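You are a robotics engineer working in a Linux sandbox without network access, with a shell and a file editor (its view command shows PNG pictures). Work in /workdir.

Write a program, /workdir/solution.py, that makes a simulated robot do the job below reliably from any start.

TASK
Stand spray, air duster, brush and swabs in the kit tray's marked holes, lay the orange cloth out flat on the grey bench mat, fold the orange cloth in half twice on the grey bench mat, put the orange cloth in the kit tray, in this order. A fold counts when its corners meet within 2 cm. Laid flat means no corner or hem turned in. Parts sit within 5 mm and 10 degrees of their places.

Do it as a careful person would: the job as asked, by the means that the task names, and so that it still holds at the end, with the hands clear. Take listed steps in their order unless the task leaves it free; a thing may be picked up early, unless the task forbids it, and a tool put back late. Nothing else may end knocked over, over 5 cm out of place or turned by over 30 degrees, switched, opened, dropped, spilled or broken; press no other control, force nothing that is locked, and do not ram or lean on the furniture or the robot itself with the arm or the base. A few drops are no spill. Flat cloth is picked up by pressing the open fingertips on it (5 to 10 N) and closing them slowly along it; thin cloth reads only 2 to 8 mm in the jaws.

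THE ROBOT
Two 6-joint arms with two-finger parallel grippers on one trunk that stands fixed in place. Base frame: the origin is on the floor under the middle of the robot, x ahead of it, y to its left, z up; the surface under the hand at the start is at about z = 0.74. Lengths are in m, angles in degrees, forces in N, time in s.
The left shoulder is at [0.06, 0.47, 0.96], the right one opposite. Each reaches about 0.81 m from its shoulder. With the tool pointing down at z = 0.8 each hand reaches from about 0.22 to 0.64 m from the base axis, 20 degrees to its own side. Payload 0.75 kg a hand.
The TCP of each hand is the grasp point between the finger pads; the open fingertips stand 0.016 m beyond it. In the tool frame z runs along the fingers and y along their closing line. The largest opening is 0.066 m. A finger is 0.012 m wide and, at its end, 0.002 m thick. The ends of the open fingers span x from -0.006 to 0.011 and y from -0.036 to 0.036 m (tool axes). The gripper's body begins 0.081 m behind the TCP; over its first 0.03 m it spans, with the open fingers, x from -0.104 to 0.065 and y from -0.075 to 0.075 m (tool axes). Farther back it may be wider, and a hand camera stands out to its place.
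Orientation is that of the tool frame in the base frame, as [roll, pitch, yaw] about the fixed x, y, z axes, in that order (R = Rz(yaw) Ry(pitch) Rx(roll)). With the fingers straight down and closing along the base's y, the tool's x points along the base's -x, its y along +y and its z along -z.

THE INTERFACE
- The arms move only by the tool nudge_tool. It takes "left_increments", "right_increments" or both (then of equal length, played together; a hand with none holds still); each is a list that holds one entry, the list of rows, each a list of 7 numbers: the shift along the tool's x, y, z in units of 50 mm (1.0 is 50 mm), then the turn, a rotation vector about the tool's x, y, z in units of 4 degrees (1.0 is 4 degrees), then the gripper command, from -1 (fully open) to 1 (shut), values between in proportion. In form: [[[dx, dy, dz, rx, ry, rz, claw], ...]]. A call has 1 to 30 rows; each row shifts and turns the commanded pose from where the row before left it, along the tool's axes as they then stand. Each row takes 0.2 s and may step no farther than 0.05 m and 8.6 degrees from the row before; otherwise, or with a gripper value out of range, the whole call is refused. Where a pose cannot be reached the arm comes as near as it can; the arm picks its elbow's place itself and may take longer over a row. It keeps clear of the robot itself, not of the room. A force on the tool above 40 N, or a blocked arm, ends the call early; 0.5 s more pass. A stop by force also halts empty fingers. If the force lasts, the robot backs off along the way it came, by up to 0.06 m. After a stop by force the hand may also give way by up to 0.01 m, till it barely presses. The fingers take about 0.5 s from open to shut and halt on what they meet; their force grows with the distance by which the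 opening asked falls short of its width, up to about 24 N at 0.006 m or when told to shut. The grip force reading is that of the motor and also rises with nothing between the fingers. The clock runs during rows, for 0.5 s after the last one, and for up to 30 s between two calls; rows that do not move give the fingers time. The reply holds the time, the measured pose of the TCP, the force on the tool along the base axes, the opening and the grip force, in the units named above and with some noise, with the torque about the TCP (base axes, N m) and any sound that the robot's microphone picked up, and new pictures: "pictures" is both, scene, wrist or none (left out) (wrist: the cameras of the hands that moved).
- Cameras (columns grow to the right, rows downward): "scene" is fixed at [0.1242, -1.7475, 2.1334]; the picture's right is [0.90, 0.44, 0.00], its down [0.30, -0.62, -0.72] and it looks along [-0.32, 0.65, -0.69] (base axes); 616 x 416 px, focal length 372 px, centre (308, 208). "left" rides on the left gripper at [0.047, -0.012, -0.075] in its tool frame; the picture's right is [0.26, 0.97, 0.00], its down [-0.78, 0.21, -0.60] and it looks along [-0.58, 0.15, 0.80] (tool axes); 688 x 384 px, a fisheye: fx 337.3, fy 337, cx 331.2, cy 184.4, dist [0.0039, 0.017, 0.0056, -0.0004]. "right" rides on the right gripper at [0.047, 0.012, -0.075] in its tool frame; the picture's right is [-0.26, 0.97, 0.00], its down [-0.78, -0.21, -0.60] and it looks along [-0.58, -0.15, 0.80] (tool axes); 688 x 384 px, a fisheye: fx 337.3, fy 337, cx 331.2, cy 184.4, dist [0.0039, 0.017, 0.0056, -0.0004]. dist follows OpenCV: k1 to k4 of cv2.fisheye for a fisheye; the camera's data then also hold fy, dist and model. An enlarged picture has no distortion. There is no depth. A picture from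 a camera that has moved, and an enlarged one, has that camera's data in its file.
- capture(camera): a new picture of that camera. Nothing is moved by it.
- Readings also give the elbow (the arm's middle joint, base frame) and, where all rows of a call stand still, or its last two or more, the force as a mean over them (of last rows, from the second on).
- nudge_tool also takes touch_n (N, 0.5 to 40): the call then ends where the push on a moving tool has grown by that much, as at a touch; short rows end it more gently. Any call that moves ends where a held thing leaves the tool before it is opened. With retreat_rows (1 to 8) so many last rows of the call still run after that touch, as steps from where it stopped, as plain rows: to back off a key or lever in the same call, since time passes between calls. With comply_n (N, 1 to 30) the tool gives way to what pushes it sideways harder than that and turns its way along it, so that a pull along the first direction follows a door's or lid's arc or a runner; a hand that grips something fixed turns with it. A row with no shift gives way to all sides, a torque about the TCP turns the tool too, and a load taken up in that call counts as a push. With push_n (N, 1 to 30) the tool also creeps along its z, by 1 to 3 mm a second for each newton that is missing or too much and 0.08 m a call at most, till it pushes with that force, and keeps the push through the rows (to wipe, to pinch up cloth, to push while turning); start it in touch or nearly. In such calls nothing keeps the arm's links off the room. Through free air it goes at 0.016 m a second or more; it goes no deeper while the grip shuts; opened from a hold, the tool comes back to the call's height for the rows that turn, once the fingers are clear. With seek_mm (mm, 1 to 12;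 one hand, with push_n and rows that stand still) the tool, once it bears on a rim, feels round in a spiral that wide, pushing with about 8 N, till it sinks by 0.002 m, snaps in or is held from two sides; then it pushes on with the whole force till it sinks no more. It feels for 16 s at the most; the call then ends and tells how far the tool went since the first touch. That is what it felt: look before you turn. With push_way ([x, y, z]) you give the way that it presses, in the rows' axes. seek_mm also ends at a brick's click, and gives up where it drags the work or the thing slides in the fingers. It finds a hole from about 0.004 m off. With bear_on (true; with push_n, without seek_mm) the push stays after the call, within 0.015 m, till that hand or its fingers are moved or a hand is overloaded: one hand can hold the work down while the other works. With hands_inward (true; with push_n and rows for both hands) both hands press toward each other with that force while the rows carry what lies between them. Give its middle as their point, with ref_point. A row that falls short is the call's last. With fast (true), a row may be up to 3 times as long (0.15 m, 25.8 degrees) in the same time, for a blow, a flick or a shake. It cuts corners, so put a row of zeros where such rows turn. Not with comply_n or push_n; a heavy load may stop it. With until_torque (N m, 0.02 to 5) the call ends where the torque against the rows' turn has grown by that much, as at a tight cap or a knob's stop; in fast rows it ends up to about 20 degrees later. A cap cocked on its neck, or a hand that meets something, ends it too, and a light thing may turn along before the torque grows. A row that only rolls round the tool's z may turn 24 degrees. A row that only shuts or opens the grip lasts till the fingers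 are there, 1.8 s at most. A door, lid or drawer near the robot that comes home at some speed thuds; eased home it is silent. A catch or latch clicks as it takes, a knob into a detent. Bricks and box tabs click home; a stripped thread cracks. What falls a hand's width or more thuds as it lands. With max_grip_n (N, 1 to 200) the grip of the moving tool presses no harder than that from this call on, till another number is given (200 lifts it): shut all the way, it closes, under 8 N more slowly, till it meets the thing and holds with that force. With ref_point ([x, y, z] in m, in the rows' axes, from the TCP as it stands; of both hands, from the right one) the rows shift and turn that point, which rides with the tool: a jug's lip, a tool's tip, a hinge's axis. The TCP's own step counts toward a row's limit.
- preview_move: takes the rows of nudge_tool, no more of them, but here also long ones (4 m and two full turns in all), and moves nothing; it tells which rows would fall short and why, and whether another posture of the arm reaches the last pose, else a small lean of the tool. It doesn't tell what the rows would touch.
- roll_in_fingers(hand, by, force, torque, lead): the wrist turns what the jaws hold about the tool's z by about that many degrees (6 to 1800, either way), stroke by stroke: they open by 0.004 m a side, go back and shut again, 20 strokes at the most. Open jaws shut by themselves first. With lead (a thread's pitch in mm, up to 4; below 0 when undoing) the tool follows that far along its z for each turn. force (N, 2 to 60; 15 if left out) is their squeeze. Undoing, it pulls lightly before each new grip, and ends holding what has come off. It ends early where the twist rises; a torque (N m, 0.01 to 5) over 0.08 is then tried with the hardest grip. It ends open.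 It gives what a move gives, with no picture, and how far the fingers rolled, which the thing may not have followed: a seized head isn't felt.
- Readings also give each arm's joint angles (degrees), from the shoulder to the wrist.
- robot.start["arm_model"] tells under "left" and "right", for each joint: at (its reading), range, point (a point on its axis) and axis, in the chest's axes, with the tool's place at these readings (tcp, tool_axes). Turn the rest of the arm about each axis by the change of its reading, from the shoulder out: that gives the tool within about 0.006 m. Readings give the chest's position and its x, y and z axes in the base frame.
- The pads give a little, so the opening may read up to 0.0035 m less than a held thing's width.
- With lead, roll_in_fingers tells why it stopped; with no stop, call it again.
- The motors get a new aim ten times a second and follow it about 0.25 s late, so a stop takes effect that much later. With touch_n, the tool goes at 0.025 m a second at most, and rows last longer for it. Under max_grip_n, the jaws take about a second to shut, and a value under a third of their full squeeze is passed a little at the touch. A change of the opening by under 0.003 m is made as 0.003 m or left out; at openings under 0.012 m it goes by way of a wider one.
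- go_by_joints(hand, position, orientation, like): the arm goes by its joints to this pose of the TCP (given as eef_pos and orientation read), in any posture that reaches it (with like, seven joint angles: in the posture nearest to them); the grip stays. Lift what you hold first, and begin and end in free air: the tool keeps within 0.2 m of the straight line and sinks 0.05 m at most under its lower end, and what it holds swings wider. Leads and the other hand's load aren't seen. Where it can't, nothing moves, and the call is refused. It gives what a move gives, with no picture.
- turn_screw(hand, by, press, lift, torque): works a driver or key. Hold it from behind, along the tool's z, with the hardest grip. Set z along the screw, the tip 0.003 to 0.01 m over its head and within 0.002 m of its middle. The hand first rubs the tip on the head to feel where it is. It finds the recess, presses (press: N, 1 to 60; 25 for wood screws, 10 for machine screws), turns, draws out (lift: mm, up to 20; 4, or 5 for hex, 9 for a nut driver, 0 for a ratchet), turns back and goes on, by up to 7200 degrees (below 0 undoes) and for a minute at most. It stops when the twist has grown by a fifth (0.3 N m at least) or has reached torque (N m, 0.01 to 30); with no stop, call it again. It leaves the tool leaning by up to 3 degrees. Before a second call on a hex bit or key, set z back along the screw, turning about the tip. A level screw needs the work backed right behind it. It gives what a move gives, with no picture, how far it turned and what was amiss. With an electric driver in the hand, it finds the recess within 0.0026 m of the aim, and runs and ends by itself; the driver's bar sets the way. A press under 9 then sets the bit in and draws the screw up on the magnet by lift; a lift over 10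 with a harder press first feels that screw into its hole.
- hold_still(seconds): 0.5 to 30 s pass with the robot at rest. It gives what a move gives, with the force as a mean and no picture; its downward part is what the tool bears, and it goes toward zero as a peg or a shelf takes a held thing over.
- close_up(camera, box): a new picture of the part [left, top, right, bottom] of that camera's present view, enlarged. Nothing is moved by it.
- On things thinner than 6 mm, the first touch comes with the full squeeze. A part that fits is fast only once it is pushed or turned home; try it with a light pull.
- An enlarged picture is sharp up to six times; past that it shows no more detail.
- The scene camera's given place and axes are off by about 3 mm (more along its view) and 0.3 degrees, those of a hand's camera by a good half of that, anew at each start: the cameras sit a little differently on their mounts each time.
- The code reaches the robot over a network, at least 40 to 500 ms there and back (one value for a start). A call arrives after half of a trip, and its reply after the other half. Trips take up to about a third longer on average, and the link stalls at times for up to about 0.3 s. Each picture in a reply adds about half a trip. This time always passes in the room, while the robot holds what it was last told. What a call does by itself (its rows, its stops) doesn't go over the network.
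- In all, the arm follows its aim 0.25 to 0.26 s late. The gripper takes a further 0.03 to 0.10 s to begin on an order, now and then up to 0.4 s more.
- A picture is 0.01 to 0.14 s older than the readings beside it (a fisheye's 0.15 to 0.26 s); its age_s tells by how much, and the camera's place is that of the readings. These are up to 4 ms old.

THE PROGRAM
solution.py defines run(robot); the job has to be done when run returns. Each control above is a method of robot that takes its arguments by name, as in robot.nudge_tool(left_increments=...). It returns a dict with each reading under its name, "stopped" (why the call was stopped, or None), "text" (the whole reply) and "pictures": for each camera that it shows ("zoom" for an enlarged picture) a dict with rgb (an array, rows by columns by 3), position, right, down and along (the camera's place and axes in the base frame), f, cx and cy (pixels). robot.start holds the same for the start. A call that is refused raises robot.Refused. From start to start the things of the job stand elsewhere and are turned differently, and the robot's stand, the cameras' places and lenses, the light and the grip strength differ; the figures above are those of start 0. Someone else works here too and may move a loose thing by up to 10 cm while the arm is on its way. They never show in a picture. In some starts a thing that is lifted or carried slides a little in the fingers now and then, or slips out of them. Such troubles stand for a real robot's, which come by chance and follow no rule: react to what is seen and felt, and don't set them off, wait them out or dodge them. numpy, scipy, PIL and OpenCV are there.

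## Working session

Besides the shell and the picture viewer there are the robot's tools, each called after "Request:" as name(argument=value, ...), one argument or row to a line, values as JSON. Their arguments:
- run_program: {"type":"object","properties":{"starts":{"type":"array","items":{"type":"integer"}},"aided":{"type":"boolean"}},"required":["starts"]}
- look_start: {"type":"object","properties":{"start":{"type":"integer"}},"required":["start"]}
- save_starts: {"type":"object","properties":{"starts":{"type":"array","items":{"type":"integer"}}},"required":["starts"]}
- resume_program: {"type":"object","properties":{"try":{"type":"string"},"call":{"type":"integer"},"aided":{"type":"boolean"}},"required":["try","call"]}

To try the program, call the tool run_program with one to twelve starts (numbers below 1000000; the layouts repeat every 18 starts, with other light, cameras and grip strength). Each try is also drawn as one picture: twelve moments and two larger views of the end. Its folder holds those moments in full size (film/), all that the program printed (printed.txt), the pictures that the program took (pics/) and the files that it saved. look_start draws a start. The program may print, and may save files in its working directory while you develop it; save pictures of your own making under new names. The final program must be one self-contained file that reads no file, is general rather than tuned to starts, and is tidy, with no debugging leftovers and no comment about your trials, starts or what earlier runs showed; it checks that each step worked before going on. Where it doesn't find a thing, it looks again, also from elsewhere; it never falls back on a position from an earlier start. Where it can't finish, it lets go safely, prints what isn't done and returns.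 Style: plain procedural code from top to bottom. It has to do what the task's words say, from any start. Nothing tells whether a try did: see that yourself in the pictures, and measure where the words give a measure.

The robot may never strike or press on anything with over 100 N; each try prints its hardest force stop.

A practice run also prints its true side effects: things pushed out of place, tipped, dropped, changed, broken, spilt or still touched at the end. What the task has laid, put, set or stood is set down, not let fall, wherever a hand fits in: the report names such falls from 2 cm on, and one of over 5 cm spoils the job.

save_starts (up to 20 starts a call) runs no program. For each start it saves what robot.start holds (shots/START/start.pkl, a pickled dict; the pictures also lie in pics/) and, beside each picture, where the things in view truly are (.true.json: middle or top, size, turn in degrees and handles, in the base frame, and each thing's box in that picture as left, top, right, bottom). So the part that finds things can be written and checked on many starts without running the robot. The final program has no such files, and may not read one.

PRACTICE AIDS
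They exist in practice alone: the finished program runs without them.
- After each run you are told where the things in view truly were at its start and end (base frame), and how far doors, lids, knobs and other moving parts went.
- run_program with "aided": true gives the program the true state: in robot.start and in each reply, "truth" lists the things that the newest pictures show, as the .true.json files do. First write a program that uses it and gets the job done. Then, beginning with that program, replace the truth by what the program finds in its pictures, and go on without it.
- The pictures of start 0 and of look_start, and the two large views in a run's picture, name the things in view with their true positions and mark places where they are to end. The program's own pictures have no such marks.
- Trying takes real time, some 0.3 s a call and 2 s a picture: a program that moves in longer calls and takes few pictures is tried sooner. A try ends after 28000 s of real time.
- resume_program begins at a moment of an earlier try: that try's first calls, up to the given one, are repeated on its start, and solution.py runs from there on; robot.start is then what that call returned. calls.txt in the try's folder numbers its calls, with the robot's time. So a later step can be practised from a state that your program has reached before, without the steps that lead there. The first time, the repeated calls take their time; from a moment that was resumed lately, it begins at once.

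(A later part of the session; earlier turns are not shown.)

```bash
cd /workdir; cat dev/src/p30_look.py dev/devtools.py
```

```text
# ---------------------------------------------------------------- pictures

# Corners of a finger in the tool's axes; y counts outward from its pad.
FINGER = np.array([(x, y, z) for xs, ys, z in (((-0.002, 0.009), (0, 0.003), TIP), ((-0.03, 0.034), (0, 0.03), -0.047))
                   for x in xs for y in ys])
WIDE, NEAR = (50, 0, 620, 100), (150, 0, 520, 60)


def look(hand, box=WIDE):
    """An enlarged picture from a hand's camera, with the camera's true place."""
    picture = world.robot.close_up(camera=hand, box=[float(edge) for edge in box])["pictures"]["zoom"]
    return make_view(hand, picture)


def make_view(hand, picture):
    left, _, right = np.linalg.svd(np.column_stack([picture["right"], picture["down"], picture["along"]]))
    view = Bag(hand=hand, f=picture["f"], centre=np.array([picture["cx"], picture["cy"]]) - 0.5,
               read=(np.array(picture["position"], float), left @ right), tool=reading(hand),
               arm=posture(hand, *reading(hand)), play=np.zeros(6), marks=[], tints={})
    view.rgb = cv2.GaussianBlur(np.asarray(picture["rgb"], np.float32), (0, 0), 0.7)
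    logs = np.log(view.rgb + 12)
    view.grey, view.light = view.rgb.mean(2), logs.mean(2)
    view.blueness = logs[..., 2] - logs[..., 0]
    view.greenness = logs[..., 1] - (logs[..., 0] + logs[..., 2]) / 2
    fingers = np.zeros(view.grey.shape, np.uint8)
    view.position, view.axes = view.read
    for side in (-1, 1):
        corners = view.tool[0] + ((FINGER + [0, opening(hand) / 2, 0]) * [1, side, 1]) @ view.tool[1].T
        cv2.fillConvexPoly(fingers, cv2.convexHull(np.round(project(view, corners)).astype(np.int32)), 1)
    view.clear = (cv2.distanceTransform(1 - fingers, cv2.DIST_L2, 3) > 0.035 * view.f).astype(np.float32)
    place_view(view)
    return view


def place_view(view):
    rotation, shift = correction(view.hand, view.arm, view.play)
    error, (position, axes) = world.error[view.hand], view.read
    view.position = rotation @ (position + axes @ error[11:14]) + shift
    view.axes = rotation @ axes @ turn(error[14:17])


def project(view, points):
    """Pixels of points; those behind the camera land far outside the picture."""
    seen = (np.asarray(points, float) - view.position) @ view.axes
    return np.clip(view.f * seen[..., :2] / np.maximum(seen[..., 2:], 1e-4) + view.centre, -3e4, 3e4)


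def camera_rays(view, pixels):
    pixels = np.asarray(pixels, float)
    return np.concatenate([(pixels - view.centre) / view.f, np.ones(pixels.shape[:-1] + (1,))], -1)


def on_level(view, pixels, z):
    """Where the pixels' rays meet the height z."""
    rays = camera_rays(view, pixels) @ view.axes.T
    return view.position + rays * ((z - view.position[2]) / np.minimum(rays[..., 2], -1e-3))[..., None]


def sample(layer, pixels):
    """A picture layer's values at pixels, 0 outside it."""
    flat = np.asarray(pixels, np.float32).reshape(-1, 2)
    padded = np.pad(flat, ((0, -len(flat) % 1000), (0, 0))).reshape(-1, 1000, 2)
    values = cv2.remap(layer, padded, None, cv2.INTER_LINEAR)
    return values.reshape(-1, *layer.shape[2:])[:len(flat)].reshape(pixels.shape[:-1] + layer.shape[2:])


def level_grid(low, high, z, cell):
    """Points of a level grid; its rows run with x and its columns with y."""
    x, y = np.meshgrid(np.arange(low[0], high[0], cell), np.arange(low[1], high[1], cell), indexing="ij")
    return np.stack([x, y, np.full(x.shape, z)], -1)


def mat_colour(view):
    """Brightness, blueness and greenness of the mat: the commonest light, dull colour on the bench."""
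    frame, half = (world.mat, 0.3) if world.mat is not None else ((0.5, -0.03, 0), 0.22)
    pixels = project(view, to_base(frame, level_grid((-half, -half), (half, half), TABLE, 0.005)))
    values = np.stack([sample(layer, pixels) for layer in (view.grey, view.blueness, view.greenness)], -1)
    usable = (sample(view.clear, pixels) > 0.99) & (abs(values[..., 1]) < 0.45) & (abs(values[..., 2]) < 0.15)
    if usable.sum() < 30:
        return np.array([np.percentile(view.grey, 75), 0.1, 0.0])
    values = values[usable]
    return np.median(values[values[:, 0] > 0.7 * np.percentile(values[:, 0], 85)], 0)


def tint(view, name, colours=COLOURS):
    """How strongly each pixel has a thing's colour; it counts as that colour from 1 on."""
    if name not in view.tints:
        angle, narrow, least = colours[name]
        x, y, _ = heading(angle).astype(np.float32)
        blue, green = view.blueness - world.cast[view.hand][1], view.greenness - world.cast[view.hand][2]
        view.tints[name] = ((x * blue + y * green - narrow * abs(x * green - y * blue)) / least).astype(np.float32)
    return view.tints[name]


def profiles(view, points, normals, reach, width, tangents=None):
    """Pixels on short lines across an edge at its points, and the pixels per metre across it."""
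    pixels = project(view, points)
    tangents = np.cross(UP, normals) if tangents is None else tangents
    along = unit(project(view, points + 1e-3 * tangents) - pixels)
    across = along[:, ::-1] * [-1, 1]
    scale = ((project(view, points + 1e-3 * normals) - pixels) * across).sum(1) * 1e3
    across *= np.where(scale < 0, -1, 1)[:, None]
    offsets, sideways = np.arange(-reach - 5, reach + 5.1, 0.5), np.arange(-width, width + 0.1)
    grid = (pixels[:, None, None] + offsets[:, None, None] * across[:, None, None]
            + sideways[:, None] * along[:, None, None])
    return grid, abs(scale)


def peaks(response, grid, least):
    """Which profiles have a clear peak, and its pixel on each."""
    rows = np.arange(len(response))
    index = response[:, 10:-10].argmax(1) + 10
    before, top, after = (response[rows, index + step] for step in (-1, 0, 1))
    good = (top > least) & (before > 0) & (after > 0) & (top >= before) & (top >= after)
    share = np.clip(0.5 * (before - after) / (before - 2 * top + after - 1e-9), -0.5, 0.5)
    middle = grid[:, :, grid.shape[2] // 2]
    return good, middle[rows, index] + share[:, None] * (middle[rows, index + 1] - middle[rows, index])


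def slope(values, sigma=1.4):
    """Change per pixel along profiles sampled every half pixel."""
    return 2 * gaussian_filter1d(values, sigma, axis=1, order=1)


# ---------------------------------------------------------------- the mat, the tray and calibration

MAT_SIDES = [(np.array(normal, float), half) for normal, half in
             (((1, 0, 0), MAT_HALF[0]), ((-1, 0, 0), MAT_HALF[0]),
              ((0, 1, 0), MAT_HALF[1]), ((0, -1, 0), MAT_HALF[1]))]


def add_marks(view, thing, pixels, points, normals, scale):
    """Notes pixels that lie on edges of the mat or the tray; points and normals are in its frame."""
    if len(pixels):
        normals = np.broadcast_to(normals, (len(pixels), 3))
        points = np.broadcast_to(points, (len(pixels), 3))
        view.marks.append(Bag(thing=thing, rays=camera_rays(view, pixels), normals=normals,
                              offsets=(points * normals).sum(1), z=points[0, 2], scale=scale))


def search_mat_edges(view):
    """Marks the longest straight border of the mat's colour on each side, wherever it is."""
    cell = 0.0025
    grid = level_grid((0.0, -0.7), (1.1, 0.65), TABLE, cell)
    pixels = project(view, grid)
    grey, blueness, greenness, clear = (cv2.GaussianBlur(sample(layer, pixels), (0, 0), 0.8) for layer in
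                                        (view.grey, view.blueness, view.greenness, view.clear))
    colour = mat_colour(view)
    lit = (clear > 0.99) & (grey > 0.5 * colour[0])
    like = (lit & (abs(blueness - colour[1]) < 0.1) & (abs(greenness - colour[2]) < 0.05)).astype(np.float32)
    view.marks, found = [], []
    for normal, half in MAT_SIDES:
        axis, sign = int(abs(normal[1])), int(normal.sum())
        inner, outer = np.roll(blueness, 2 * sign, axis), np.roll(blueness, -sign, axis)
        deep = np.roll(cv2.blur(like, (3, 15) if axis == 0 else (15, 3)), 10 * sign, axis) > 0.8
        edge = deep & lit & (inner - outer > 0.05) & (inner - outer < 0.5) & np.roll(clear > 0.99, -3 * sign, axis)
        edge &= np.roll(blueness, -3 * sign, axis) > colour[1] - 0.7
        points = grid[edge]
        best = np.zeros(len(points), bool)
        for lean in np.arange(-0.25, 0.25, 0.01) if len(points) else ():
            bins = np.floor((points[:, axis] + lean * points[:, 1 - axis] + 2) / cell).astype(int)
            near = abs(bins - np.convolve(np.bincount(bins), np.ones(3), "same").argmax()) <= 1
            best = near if near.sum() > best.sum() else best
        if len(np.unique(points[best, 1 - axis])) * cell > 0.1:
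            chosen = np.flatnonzero(best)[::20]
            add_marks(view, "mat", pixels[edge][chosen], at_height(normal * half, TABLE), normal, 250.0)
            found.append((axis, np.median(points[best, axis]) - sign * half))
    return found


def mark_mat_edges(view, reach):
    """Marks the mat's edges near where they are expected: its border is less blue than the mat."""
    brightness = mat_colour(view)[0]
    for normal, half in MAT_SIDES:
        local = at_height(normal * half, TABLE) + np.linspace(-0.33, 0.33, 45)[:, None] * np.cross(UP, normal)
        normals = np.tile(turn(UP * world.mat[2]) @ normal, (len(local), 1))
        grid, scale = profiles(view, to_base(world.mat, local), normals, reach, 4)
        grey, blueness = (sample(layer, grid).mean(2) for layer in (view.grey, view.blueness))
        lit = (np.roll(grey, 7, 1) > 0.5 * brightness) & (np.roll(grey, -2, 1) > 0.5 * brightness)
        good, pixels = peaks(-slope(blueness) * lit, grid, 0.018)
        good &= sample(view.clear, grid).min((1, 2)) > 0.99
        if good.sum() > 4:
            add_marks(view, "mat", pixels[good], local[good], normal, scale[good])


def mark_rack(view, reach):
    """Marks the rims of the tray's empty holes and the long edges of the rack that holds them."""
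    angles = np.linspace(0, 2 * np.pi, 24, endpoint=False)
    ring = np.column_stack([np.cos(angles), np.sin(angles), 0 * angles])
    length = np.linspace(-0.095, 0.095, 16)[:, None] * [0, 1, 0]
    forward = np.tile([1.0, 0, 0], (16, 1))
    edges = [([HOLE_X, y, RACK_TOP] + radius * ring, ring, 1, 1)
             for name, (y, radius) in HOLES.items() if name not in world.filled]
    camera_x = to_frame(world.tray, view.position)[0]
    if camera_x < RACK_X[1] - 0.03:
        edges.append(([RACK_X[1], 0, RACK_TOP] + length, forward, 1, 3))
    if camera_x < RACK_X[0] - 0.02:
        edges.append(([RACK_X[0], 0, RACK_TOP] + length, forward, 1, 3))
    for local, normals, sign, width in edges:
        grid, scale = profiles(view, to_base(world.tray, local), normals @ turn(UP * world.tray[2]).T, reach, width)
        good, pixels = peaks(sign * slope(sample(view.light, grid).mean(2), 1.2), grid, 0.045)
        good &= sample(view.clear, grid).min((1, 2)) > 0.99
        if good.mean() > 0.4:
            add_marks(view, "tray", pixels[good], local[good], normals[good], scale[good])


def mark_errors(view):
    """How many pixels a view's marks are off, and how that changes with each unknown."""
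    misses, slopes = [], []
    for mark in view.marks:
        frame = getattr(world, mark.thing)
        rays = mark.rays @ view.axes.T
        points = view.position + rays * ((mark.z - view.position[2]) / rays[:, 2])[:, None]
        normals = mark.normals @ turn(UP * frame[2]).T
        lever = points - [frame[0], frame[1], 0]
        pull = normals - UP * ((normals * rays).sum(1) / rays[:, 2])[:, None]
        own = np.column_stack(
            [(np.cross(axis, points - point) * pull).sum(1) for axis, point in zip(view.arm.axes, view.arm.points)]
            + [pull, np.cross(points - SHOULDER[view.hand], pull)[:, :2], pull @ view.axes,
               np.cross(points - view.position, pull) @ view.axes])
        rows = np.zeros((len(points), 40))
        first = 17 * HANDS.index(view.hand)
        rows[:, first:first + 17] = own
        first = 34 if mark.thing == "mat" else 37
        rows[:, first:first + 3] = -np.column_stack([normals[:, :2], np.cross(lever, normals)[:, 2]])
        misses.append(((lever * normals).sum(1) - mark.offsets) * mark.scale)
        slopes.append(rows * np.reshape(mark.scale, (-1, 1)))
    return np.concatenate(misses), np.concatenate(slopes)


def adjust(views, tolerance, free=slice(0, 40), rounds=4):
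    """Fits the arms' errors and the places of mat and tray to the marks. Returns their covariance."""
    views = [view for view in views if view.marks]
    spread = np.r_[ERROR_SPREAD, ERROR_SPREAD, [1.0] * 6]
    for _ in range(rounds):
        matrix = np.diag(spread ** -2)
        vector = -np.r_[world.error["left"], world.error["right"], np.zeros(6)] / spread ** 2
        plays = []
        for view in views:
            misses, slopes = mark_errors(view)
            weights = 1 / (1 + (misses / tolerance) ** 2) / max(tolerance, 0.6) ** 2
            joints = slopes[:, 17 * HANDS.index(view.hand):][:, :6]
            inverse = np.linalg.inv(joints.T @ (joints * weights[:, None]) + np.eye(6) / JOINT_PLAY ** 2)
            own = -joints.T @ (weights * misses) - view.play / JOINT_PLAY ** 2
            shared = slopes.T @ (joints * weights[:, None])
            matrix += slopes.T @ (slopes * weights[:, None]) - shared @ inverse @ shared.T
            vector += -slopes.T @ (weights * misses) - shared @ inverse @ own
            plays.append((inverse, own, shared))
        change = np.zeros(40)
        change[free] = np.linalg.solve(matrix[free, free], vector[free])
        world.error = {"left": world.error["left"] + change[:17], "right": world.error["right"] + change[17:34]}
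        world.mat = world.mat + change[34:37]
        if world.tray is not None:
            world.tray = world.tray + change[37:]
        for view, (inverse, own, shared) in zip(views, plays):
            view.play = view.play + inverse @ (own - shared.T @ change)
            place_view(view)
    return np.linalg.inv(matrix[free, free])


def plan_view(views, low, high, z, cell, layer):
    """The mean of a layer over the views, seen from above, and where any view shows it."""
    grid = level_grid(low, high, z, cell)
    total, weight = np.zeros(grid.shape[:2], np.float32), np.zeros(grid.shape[:2], np.float32)
    for view in views:
        pixels = project(view, grid)
        share = (sample(view.clear, pixels) > 0.99) * (unit(view.position - grid)[..., 2] ** 6).astype(np.float32)
        total += share * sample(layer(view), pixels)
        weight += share
    return grid, total / np.maximum(weight, 1e-6), weight > 1e-3


def tray_picture(local):
    """How bright the tray and the mat round it look from above, against the mat."""
    x, y = local[..., 0], local[..., 1]
    picture = np.where((abs(x) < TRAY_HALF[0]) & (abs(y) < TRAY_HALF[1]), 0.45, 1.0)
    for hole_y, radius in HOLES.values():
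        picture[np.hypot(x - HOLE_X, y - hole_y) < radius] = 0.2
        picture[(abs(x - 0.081) < 0.004) & (abs(y - hole_y) < 0.016)] = 0.9
    return picture.astype(np.float32)


def search_tray(views):
    """The tray's frame, by sliding and turning its picture over the bench; None if nothing fits."""
    def shade(view):
        return np.where(view.blueness < -0.5, 1, np.minimum(view.grey / mat_colour(view)[0], 1)).astype(np.float32)

    def best_fit(centre, reach, cell, yaws, middle, half):
        grid, seen, known = plan_view(views, centre - reach, centre + reach, RACK_TOP, cell, shade)
        known = known.astype(np.float32)
        size = np.hypot(*half)
        patch = level_grid((-size, -size), (size, size), 0, cell)
        fits = []
        for yaw in yaws:
            local = to_frame((0, 0, yaw), patch)
            window = ((abs(local[..., 0]) < half[0]) & (abs(local[..., 1]) < half[1])).astype(np.float32)
            picture = tray_picture(local + middle) * window
            count, own, own2, other, other2, both = (cv2.matchTemplate(a, b, cv2.TM_CCORR) for a, b in (
                (known, window), (known, picture), (known, picture ** 2), (seen * known, window),
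                (seen ** 2 * known, window), (seen * known, picture)))
            count = np.maximum(count, 1)
            spread = np.maximum(own2 - own ** 2 / count, 1e-2) * np.maximum(other2 - other ** 2 / count, 1e-2)
            score = (both - own * other / count) / np.sqrt(spread) * np.minimum(count / window.sum() / 0.6, 1)
            place = grid[np.unravel_index(score.argmax(), score.shape)] + size - turn(UP * yaw) @ middle
            fits.append((score.max(), place[0], place[1], yaw))
        return max(fits)

    _, x, y, yaw = best_fit(world.mat[:2], 0.55, 0.005, np.radians(np.arange(-90, 90, 4)),
                            np.zeros(3), np.add(TRAY_HALF, 0.018))
    middle = np.array([0.118, 0, 0])
    score, *frame = max(best_fit(to_base((x, y, way), middle)[:2], 0.16, 0.0015,
                                 way + np.radians(np.arange(-4, 4.1, 1)), middle, (0.05, 0.12))
                        for way in (yaw, yaw + np.pi))
    return np.array(frame) if score > 0.6 else None


def fit_calibration(views):
    """Finds the mat, the tray and the arms' errors from the views. Returns whether they are sure."""
    world.error = {hand: np.zeros(17) for hand in HANDS}
    world.mat = world.tray = None
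    edges = []
    for view in views:
        view.play = np.zeros(6)
        place_view(view)
        edges += search_mat_edges(view)
    centres = [[value for axis, value in edges if axis == wanted] for wanted in (0, 1)]
    if not all(centres):
        return False
    world.mat = np.array([np.median(centres[0]), np.median(centres[1]), 0])
    for tolerance in (10, 5, 2.5, 1.2):
        adjust(views, tolerance)
    for reach, tolerance in ((8, 2), (4, 1), (5, 1), (3, 0.5)):
        if reach == 5:
            world.tray = search_tray([view for view in views if view.hand == "right"])
            if world.tray is None:
                return False
        for view in views:
            place_view(view)
            view.marks = []
            mark_mat_edges(view, reach)
            if world.tray is not None:
                mark_rack(view, reach)
        covariance = adjust(views, tolerance)
    wrists = np.sqrt(np.diag(covariance))[[3, 4, 5, 20, 21, 22]]
    misses = np.concatenate([mark_errors(view)[0] for view in views if view.marks])
    world.cast = {hand: np.median([mat_colour(view) for view in views if view.hand == hand], 0) for hand in HANDS}
    world.debug = (np.degrees(wrists).round(2), np.median(abs(misses)), len(misses))  #DEV
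    return wrists.max() < np.radians(0.5) and np.median(abs(misses)) < 0.5



# ================================================================ DEV TOOLS
import os, pickle, time
np.set_printoptions(suppress=True, linewidth=200, precision=4)
DEV = Bag(log=None, truth={}, calls=0, scene=None, looks=[], start=None)


def log(*items):
    if DEV.log is None:
        DEV.log = open('log.txt', 'w')
    now = getattr(world, 'reply', {}).get('time_s', 0)
    print('[%d %.0f]' % (DEV.calls, now), *[np.round(x, 4).tolist() if isinstance(x, np.ndarray) else round(float(x), 4) if isinstance(x, (float, np.floating)) else x for x in items], file=DEV.log, flush=True)


class Spy:
    def __init__(self, robot):
        self.inner, self.start, self.Refused = robot, robot.start, robot.Refused
        self.note(robot.start)
        if 'truth' in robot.start and 'kit tray' not in DEV.truth:
            self.note(robot.capture(camera='scene'))
        DEV.start = int(os.getcwd().rsplit('start', 1)[1].split('_')[0]) if 'start' in os.getcwd() else -1
        DEV.scene = robot.start.get('pictures', {}).get('scene')
        if DEV.scene is None:
            DEV.scene = robot.capture(camera='scene')['pictures']['scene']

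    def note(self, reply):
        for thing in reply.get('truth', []):
            DEV.truth['basin' if thing['name'] == 'kit tray' and 'top' in thing else thing['name']] = thing

    def __getattr__(self, name):
        def call(**kw):
            reply = getattr(self.inner, name)(**kw)
            DEV.calls += 1
            self.note(reply)
            if reply.get('stopped'):
                log('STOP', reply['stopped'])
            if name in ('nudge_tool', 'go_by_joints'):
                extra = [l for l in reply['text'].split('\n') if not l.startswith(('left_', 'right_', 'time_s', 'chest', 'stopped', 'truth', 'stops so far')) and 'joints allow' not in l]
                if extra: log('TEXT', ' | '.join(extra)[:400])
            if name == 'close_up':
                picture = reply['pictures']['zoom']
                state = {k: getattr(world, k, None) for k in ('error', 'mat', 'tray', 'filled', 'cast', 'places', 'held')}
                os.makedirs('looks', exist_ok=True)
                with open('looks/%04d_%s.pkl' % (DEV.calls, kw['camera']), 'wb') as f:
                    pickle.dump(dict(camera=kw['camera'], picture={k: v for k, v in picture.items() if k != 'rgb'},
                                     png=cv2.imencode('.png', np.asarray(picture['rgb'])[..., ::-1], [cv2.IMWRITE_PNG_COMPRESSION, 1])[1],
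                                     reply={k: v for k, v in world.reply.items() if k not in ('pictures', 'text', 'truth')},
                                     state=state, truth=dict(DEV.truth), tag=getattr(DEV, 'tag', '')), f)
            return reply
        return call


def gauge():
    if not hasattr(DEV, 'gauge') or getattr(DEV, 'offline', False):
        DEV.gauge = (world.tray[0], world.tray[1], world.mat[2]), at_height(DEV.truth['kit tray']['centre'], 0) - [0, 0.0012, 0]
    return DEV.gauge


def mine(points):
    """True base-frame points in my calibrated frame."""
    return to_base(gauge()[0], np.asarray(points, float) - gauge()[1])


def theirs(points):
    return to_frame(gauge()[0], points) + gauge()[1]


def film(centre=(0.42, 0.0, 0.88), half=0.28, tag=''):
    s = DEV.scene
    d = np.array(centre) - s['position']; z = d @ s['along']
    u, v = s['cx'] + s['f'] * (d @ s['right']) / z, s['cy'] + s['f'] * (d @ s['down']) / z
    w = s['f'] * half / z
    DEV.tag = tag
    world.robot.close_up(camera='scene', box=[float(max(0, u - w * 1.48)), float(max(0, v - w)), float(min(616, u + w * 1.48)), float(min(416, v + w))])
    DEV.tag = ''
    t = DEV.truth.get('orange cloth')
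    if t and world.tray is not None:
        log(tag, 'cloth', np.round(mine(t['own_corners']), 3), t['lies_open'], t['top_z'])


def cached_calibration():
    name = '/workdir/dev/cache/%d.pkl' % DEV.start
    if os.path.exists(name):
        world.error, world.mat, world.tray, world.cast = pickle.load(open(name, 'rb'))
        return None
    views = calibrate()
    log('calibrated', world.debug, world.mat, world.tray)
    pickle.dump((world.error, world.mat, world.tray, world.cast), open('cal.pkl', 'wb'))
    return views


def resumed(robot):
    begin(Spy(robot))
    cached_calibration()
    for hand in HANDS:
        world.jaws[hand] = opening(hand) if opening(hand) > 0.012 else 0.0
        recommand(hand, *reading(hand))


def truth_now():
    t = DEV.truth.get('orange cloth')
    return (np.round(mine(t['own_corners']) * 1000).astype(int).tolist(), t['lies_open'], t['top_z']) if t else None


def report(shape):
    if shape is None: return log('REPORT none')
    q = four_corners(shape); t = DEV.truth.get('orange cloth'); mm = lambda v: np.round(np.asarray(v) * 1000).astype(int).tolist()
    log('SEEN cover %.2f' % shape.cover, 'mid', mm(shape.middle[:2]), 'sides', mm(q.sides), 'diag', mm(q.diagonals), 'bends', q.bends.round().astype(int), 'dent', mm(q.dent), 'bulge', mm(q.bulge), 'turn %.0f' % q.turned, '' if shape.whole else 'PART')
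    if t:
        c = mine(t['own_corners'])
        log('  TRUE', t['lies_open'], 'top', t['top_z'], 'sides', mm(norm((c - np.roll(c, -1, 0))[:, :2])), 'diag', mm(norm((c[:2] - c[2:])[:, :2])), mm(c))


def stock():
    world.filled = set(ITEMS)
    world.places = {name: (hole_point(name, TRAY_FLOOR), UP) for name in ITEMS}
```

```bash
cd /workdir; cat dev/src/p40_things.py dev/src/p45_room.py
```

```text
# ---------------------------------------------------------------- finding the items
# An item's place is its foot and the direction of its axis.

# How far a place may shift and turn in a fit; each column is one way to do so.
STANDING = np.diag([0.02, 0.02, 1e-4, 1e-3, 1e-3, 1e-3])
LYING = np.diag([0.02, 0.02, 1e-3, 0.01, 0.01, 0.3])


def on_item(place, view, radius, heights, shares):
    """Points of a cylinder's visible side and their normals; shares of -1 and 1 are on its outline."""
    foot, axis = (np.asarray(part, float)[..., None, :] for part in place)
    toward = view.position - foot
    toward = toward - (toward * axis).sum(-1, keepdims=True) * axis
    edge = np.arccos(np.minimum(radius / np.maximum(norm(toward), 1e-6), 0.95))[..., None]
    heights, shares = (values.reshape(-1, 1) for values in np.meshgrid(heights, shares))
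    normals = np.cos(shares * edge) * unit(toward) + np.sin(shares * edge) * np.cross(axis, unit(toward))
    return foot + heights * axis + radius * normals, normals


def band_outline(name, place, view):
    """Points round the coloured band as the camera sees it, with outward normals and tangents."""
    item, axis = ITEMS[name], place[1]
    sides, outward = on_item(place, view, item.radius, np.linspace(*np.add(item.band, (0.004, -0.004)), 14), (-1, 1))
    ends, round_ = on_item(place, view, item.radius, item.band, np.linspace(-0.6, 0.6, 6))
    return (np.vstack([sides, ends]), np.vstack([outward, np.tile([-axis, axis], (6, 1))]),
            np.vstack([np.tile(axis, (len(sides), 1)), np.cross(axis, round_)]))


def likeness(name, places, views):
    """How many views' worth of the item's colour is seen where it would be, and not round about."""
    item, total = ITEMS[name], 0.0
    heights = np.linspace(item.band[0] + 0.003, item.dyed - 0.003, 8)
    for view in views:
        parts = [project(view, on_item(places, view, *part)[0]) for part in (
            (item.radius, heights, (-0.5, 0, 0.5)), (item.radius + 0.005, heights[1::2], (-1, 1)),
            (item.radius, [item.band[0] - 0.008], (-0.3, 0.3)))]
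        seen = [sample(view.clear, pixels) > 0.99 for pixels in parts]
        inside, beside, below = (sample(tint(view, name), pixels) > 1 for pixels in parts)
        length = np.minimum(norm(parts[0][..., 0, :] - parts[0][..., 7, :]) / 20, 1)
        total += length * (np.mean(seen[0] * (1.3 * inside - 0.3), -1) - np.mean(seen[1] & beside, -1)
                           - 0.3 * np.mean(seen[2] & below, -1))
    return total


def edge_strength(view, grid):
    return sum(abs(slope(sample(layer, grid).mean(2))) for layer in (view.light, view.blueness, view.greenness))


def shifted(name, place, change):
    middle = np.mean(ITEMS[name].band)
    axis = turn(change[3:]) @ place[1]
    return place[0] + middle * (place[1] - axis) + change[:3], axis


def fit_item(name, place, views, spread, reaches=(0.005, 0.0025, 0.0015)):
    """The place at which the band's outline fits the views, and how many points of it were found."""
    change, count = np.zeros(6), 0
    for index, reach in enumerate(reaches):
        found = []
        for view in views:
            points, normals, tangents = band_outline(name, shifted(name, place, spread @ change), view)
            scale = view.f / norm(points.mean(0) - view.position)
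            grid, _ = profiles(view, points, normals, max(2, round(reach * scale)), 1, tangents)
            colour = np.maximum(sample(tint(view, name), grid).mean(2), 0)
            if index == 0:
                good, pixels = peaks(-slope(colour, 2.0) * (np.roll(colour, 5, 1) > 1), grid, 0.12)
            else:
                outermost = (colour[:, :12].max(1) > 0.7)[:, None] & (np.roll(colour, -6, 1) + np.roll(colour, -10, 1) < 1.6)
                good, pixels = peaks(edge_strength(view, grid) * gaussian_filter1d(outermost * 1.0, 1.5), grid, 0.04)
            good &= (sample(view.clear, pixels) > 0.99) & (sample(view.clear, grid[:, 10:-10, 1]).mean(1) > 0.6)
            good &= norm(grid[:, 0, 1] - grid[:, -1, 1]) > 1
            if good.any():
                found.append((view, good, pixels[good], unit(grid[good, -1, 1] - grid[good, 0, 1])))

        def misses(guess):
            trial = shifted(name, place, spread @ guess)
            off = np.concatenate([((project(view, band_outline(name, trial, view)[0][good]) - pixels) * normals).sum(1)
                                  for view, good, pixels, normals in found]) / (600 * reach)
            return np.r_[guess, np.sign(off) * np.sqrt(np.log1p(off ** 2))]

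        if not found:
            return place, 0
        result = least_squares(misses, change, max_nfev=12)
        change, count = result.x, int((abs(result.fun[6:]) < 1.4).sum())
    return shifted(name, place, spread @ change), count


def cap_contrast(name, place, views):
    """How clear an outline there is where the item's cap would be, and a gap in the colour under it."""
    item, total = ITEMS[name], 0.0
    for view in views:
        points, normals = on_item(place, view, item.cap, item.height - np.linspace(0.004, 0.015, 5), (-1, 1))
        grid, _ = profiles(view, points, normals, 2, 1, np.tile(place[1], (len(points), 1)))
        edges = edge_strength(view, grid)
        gap = project(view, on_item(place, view, item.radius, [item.band[1] + 0.0025], (-0.3, 0, 0.3))[0])
        if min(sample(view.clear, grid).min(), sample(view.clear, gap).min()) > 0.99:
            total += np.minimum(edges[:, 8:-8].max(1) / 0.05, 1).mean() - (sample(tint(view, name), gap) > 1.5).mean()
    return total


def best_guess(name, views, level, axes, many):
    """The likeliest place with the middle of the item's colour at this level and one of these axes."""
    item = ITEMS[name]
    reach = np.add(MAT_HALF, 0.1)
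    points = to_base(world.mat, level_grid(-reach, reach, level, 0.004)).reshape(-1, 3)
    hits = 0
    for view in views:
        patches = cv2.blur(((tint(view, name) > 1) * view.clear).astype(np.float32), (7, 7))
        hits = hits + sample(patches, project(view, points))
    points = points[np.argsort(-hits)[:many]]
    axes = np.repeat(axes, many, 0)
    feet = np.tile(points, (len(axes) // many, 1)) - axes * (item.band[0] + item.dyed) / 2
    scores = likeness(name, (feet, axes), views)
    return scores.max(), (feet[scores.argmax()], axes[scores.argmax()])


def find_item(name, views):
    """The item's place, standing or lying, as the views show it, or None."""
    item = ITEMS[name]
    middle = (item.band[0] + item.dyed) / 2
    upright, place = best_guess(name, views, TABLE + middle, [UP], 1500)
    fallen, (foot, axis) = best_guess(name, views, TABLE + item.radius, [heading(a) for a in range(0, 180, 12)], 150)
    if max(upright, fallen) < 0.4:
        return None
    if upright > 0.85 * fallen:
        place, count = fit_item(name, place, views, STANDING)
        return place if count >= 12 else None
    fits = [fit_item(name, guess, views, LYING)
            for guess in ((foot, axis), (foot + 2 * middle * axis, -axis))]
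    place, count = max(fits, key=lambda fit: cap_contrast(name, fit[0], views))
    return place if count >= 12 else None


def find_in_fingers(name, view, place):
    """The place of an item that may have slid or pivoted between the pads since it had this one, or None."""
    item, (position, axes), (foot, axis) = ITEMS[name], true_pose(view.hand, *view.tool), place
    hinge = axes[:, 1]
    pad = foot + axis * ((position - foot) @ axis)
    slides, swings, leans = (values.ravel() for values in np.meshgrid(
        np.arange(-0.04, 0.03, 0.0015), np.arange(-0.7, 0.7, 0.025), np.arange(-0.05, 0.051, 0.025)))
    ways = unit(np.cos(swings)[:, None] * axis + np.sin(swings)[:, None] * np.cross(hinge, axis) + leans[:, None] * hinge)
    feet = pad + ways * ((foot - pad) @ axis + slides)[:, None]
    whole = Bag(**{**vars(view), "clear": np.ones_like(view.clear), "tints": {}})
    colour = tint(whole, name, HELD_COLOURS)

    def coloured(radius, heights, shares):
        pixels = project(view, on_item((feet, ways), view, radius, heights, shares)[0])
        return (sample(colour, pixels) > 1).mean(1)

    lower_half = np.linspace(item.band[0] + 0.002, 0.045, 4)
    scores = (0.7 * coloured(item.radius, np.linspace(item.band[0] + 0.002, item.band[1] - 0.002, 8), (-0.5, 0.5))
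              + 0.3 * coloured(item.radius - 0.002, lower_half, (-1, 1))
              - 0.3 * coloured(item.radius + 0.002, lower_half, (-1, 1))
              + 0.5 * coloured(item.radius, np.add(item.band, (0.001, -0.001)), (-0.4, 0, 0.4))
              - 0.5 * coloured(item.radius, np.add(item.band, (-0.0015, 0.0015)), (-0.4, 0, 0.4))
              - 0.15 * abs(swings) - 4 * abs(slides) - 0.5 * abs(leans))
    foot, axis = feet[scores.argmax()], ways[scores.argmax()]
    lever, across = foot + axis * np.mean(item.band) - pad, np.cross(hinge, axis)
    spread = np.column_stack([np.r_[0.005 * axis, 0, 0, 0], np.r_[0.001 * across, 0, 0, 0], np.r_[0.001 * hinge, 0, 0, 0],
                              0.1 * np.r_[np.cross(hinge, lever), hinge], 0.012 * np.r_[np.cross(across, lever), across],
                              np.zeros(6)])
    place, count = fit_item(name, (foot, axis), [whole], spread, (0.003, 0.003, 0.0015))
    log("fingers", scores.max(), slides[scores.argmax()], swings[scores.argmax()], leans[scores.argmax()], count)  #DEV
    return place if scores.max() > 1.05 and count >= 14 else None


# ---------------------------------------------------------------- what is in the way

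HEAP_CELL = 0.005


def box_points(xs, ys, zs):
    return np.array(list(product(*(np.linspace(low, high, int((high - low) / 0.016) + 2) for low, high in (xs, ys, zs)))))


HAND_POINTS = np.vstack([box_points((-0.03, 0.03), (-0.075, 0.075), (-0.09, -0.076)),
                         box_points((0.043, 0.068), (-0.025, 0.025), (-0.085, -0.072)),
                         box_points((-0.117, -0.06), (-0.025, 0.025), (-0.11, -0.097))])
FINGER_POINTS = np.array([FINGER[corner] + share * (FINGER[corner + 4] - FINGER[corner])
                          for corner in range(4) for share in np.linspace(0, 1, 7)])


def hand_points(width):
    fingers = FINGER_POINTS + [0, width / 2, 0]
    return np.vstack([fingers, fingers * [1, -1, 1], HAND_POINTS])


def item_points(name, place):
    """Points round an item's foot and its middle."""
    foot, axis = place
    first = unit(np.cross(axis, (0.6, 0.8, 0.01)))
    ring = np.array([turn(axis * angle) @ first for angle in np.arange(8) * np.pi / 4]) * ITEMS[name].radius
    return np.vstack([foot + ring + height * axis for height in (0, 0.025, 0.05)])


def cloth_votes(views, points):
    """The share of the views that show the cloth's colour at each point, of those that see it, and how many do."""
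    seen = orange = 0.0
    for view in views:
        pixels = project(view, points)
        clear = sample(view.clear, pixels) > 0.99
        seen, orange = seen + clear, orange + (clear & (sample(tint(view, "cloth"), pixels) > 1))
    return orange / np.maximum(seen, 1), seen


def map_heap(views):
    """Notes, level by level, how far each place on the mat is from the cloth."""
    reach = np.add(MAT_HALF, 0.1)
    world.heap, filled = [], True
    for height in (0.004, 0.018, 0.032, 0.046):
        grid = to_base(world.mat, level_grid(-reach, reach, TABLE + height, HEAP_CELL))
        filled = cv2.morphologyEx((filled & (cloth_votes(views, grid)[0] > 0.55)).astype(np.uint8),
                                  cv2.MORPH_OPEN, np.ones((2, 2))) > 0
        distances = cv2.distanceTransform((~filled).astype(np.uint8), cv2.DIST_L2, 3) * HEAP_CELL
        world.heap.append((TABLE + height + 0.016, np.minimum(distances, 1)))


def box_distance(points, low, high):
    return norm(np.maximum(np.maximum(np.subtract(low, points), points - high), 0))


def cloth_distance(points):
    cells = (to_frame(world.mat, points)[..., :2] + np.add(MAT_HALF, 0.1)) / HEAP_CELL
    distance = np.ones(points.shape[:-1])
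    for top, distances in world.heap:
        rows, columns = (np.clip(np.round(cells[..., k]).astype(int), 0, distances.shape[k] - 1) for k in (0, 1))
        distance = np.minimum(distance, np.hypot(distances[rows, columns], np.maximum(points[..., 2] - top, 0)))
    return distance


def room(points, skip=None, tray=True, cloth=True):
    """How far each point is from the robot's platform, the wall, the tray, the cloth and the items."""
    points = np.asarray(points, float)
    distances = [box_distance(points, (-1, -1, 0), (PLATFORM_FRONT, 1, PLATFORM_TOP)),
                 MAT_HALF[0] - to_frame(world.mat, points)[..., 0]]
    if tray:
        distances.append(box_distance(to_frame(world.tray, points), (*np.negative(TRAY_HALF), 0), (*TRAY_HALF, RACK_TOP)))
    if cloth:
        distances.append(cloth_distance(points))
    for name, (foot, axis) in world.places.items():
        if name != skip:
            item = ITEMS[name]
            along = (points - foot) @ axis
            sideways = norm(points - foot - along[..., None] * axis)
            distances += [np.hypot(np.maximum(sideways - radius, 0), np.maximum(np.maximum(along - top, -along), 0))
                          for radius, top in ((max(item.radius, item.cap), item.height - 0.018), (item.cap, item.height))]
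    return np.min(distances, 0)


def swept(points, poses):
    """Points given in the tool's axes, at each of the poses."""
    return np.array([position + points @ axes.T for position, axes in poses])


def route_margin(hand, path, points, skip):
    """By how much a path keeps clear of things and within reach; below 0 it falls short of what is wanted."""
    poses = [path[0]]
    for first, second in zip(path, path[1:]):
        swing = norm(tool_angles(hand, first[1]) - tool_angles(hand, second[1]))
        count = int(norm(second[0] - first[0]) / 0.015 + swing / 8) + 1
        poses += between(hand, first, second, np.arange(1, count + 1) / count)
    cloud = swept(points, poses)
    gaps = np.minimum(room(cloud, skip), cloud[..., 2] - TABLE).min(1)
    places = np.array([position for position, _ in poses])
    wanted = np.min([gaps[end] - 0.002 + 0.15 * norm((places - places[end])[:, :2]) for end in (0, -1)], 0)
    reach = np.array([ease(hand, *each) for each in poses[::2] + poses[-1:]])
    return min((gaps - np.minimum(wanted, 0.022)).min(), 0.002 * (reach.min() - min(reach[0], reach[-1], 2)))


def route(hand, start, goal, points, skip=None):
    """A way from one pose to another over whatever is between, no higher than it has to be, and its margin."""
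    def over(end, level, inward):
        return at_height(end[0] + inward * unit(at_height(SHOULDER[hand] - end[0], 0)), max(end[0][2], level)), end[1]

    best = -np.inf, [goal]
    for first, last in ((0, 0), (0.05, 0), (0, 0.05), (0.05, 0.05), (0.12, 0.12)):
        for level in np.arange(min(start[0][2], goal[0][2]), max(start[0][2], goal[0][2], 1.0), 0.025):
            path = [over(start, start[0][2] + 0.03, 0)] * (first > 0) + [over(start, level, first), over(goal, level, last)]
            path += [over(goal, goal[0][2] + 0.03, 0)] * (last > 0) + [goal]
            margin = route_margin(hand, [start] + path, points, skip)
            if margin >= 0:
                return margin, path
            best = max(best, (margin, path), key=lambda option: option[0])
    return best


def travel(hand, goal, points=None, skip=None, step=0.035):
    """Takes a hand to a pose by a clear way. Returns why it stopped, or None."""
    margin, path = route(hand, pose(hand), goal, hand_points(world.jaws[hand]) if points is None else points, skip)
    log("route", margin, len(path)) if margin < 0 else 0  #DEV
    path = [way for before, way in zip([pose(hand)] + path, path) if way is goal or norm(way[0] - before[0]) > 1e-4]
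    return move({hand: path}, step)


def park(*hands):
    """Takes empty hands up and aside."""
    paths = {}
    for hand in hands:
        position, axes = pose(hand)
        paths[hand] = [(at_height(position, max(position[2], 0.93)), axes), mirrored(hand, 0.32, 0.30, 1.04, -35, 12, 0)]
    move(paths, 0.045, rest=1)
```

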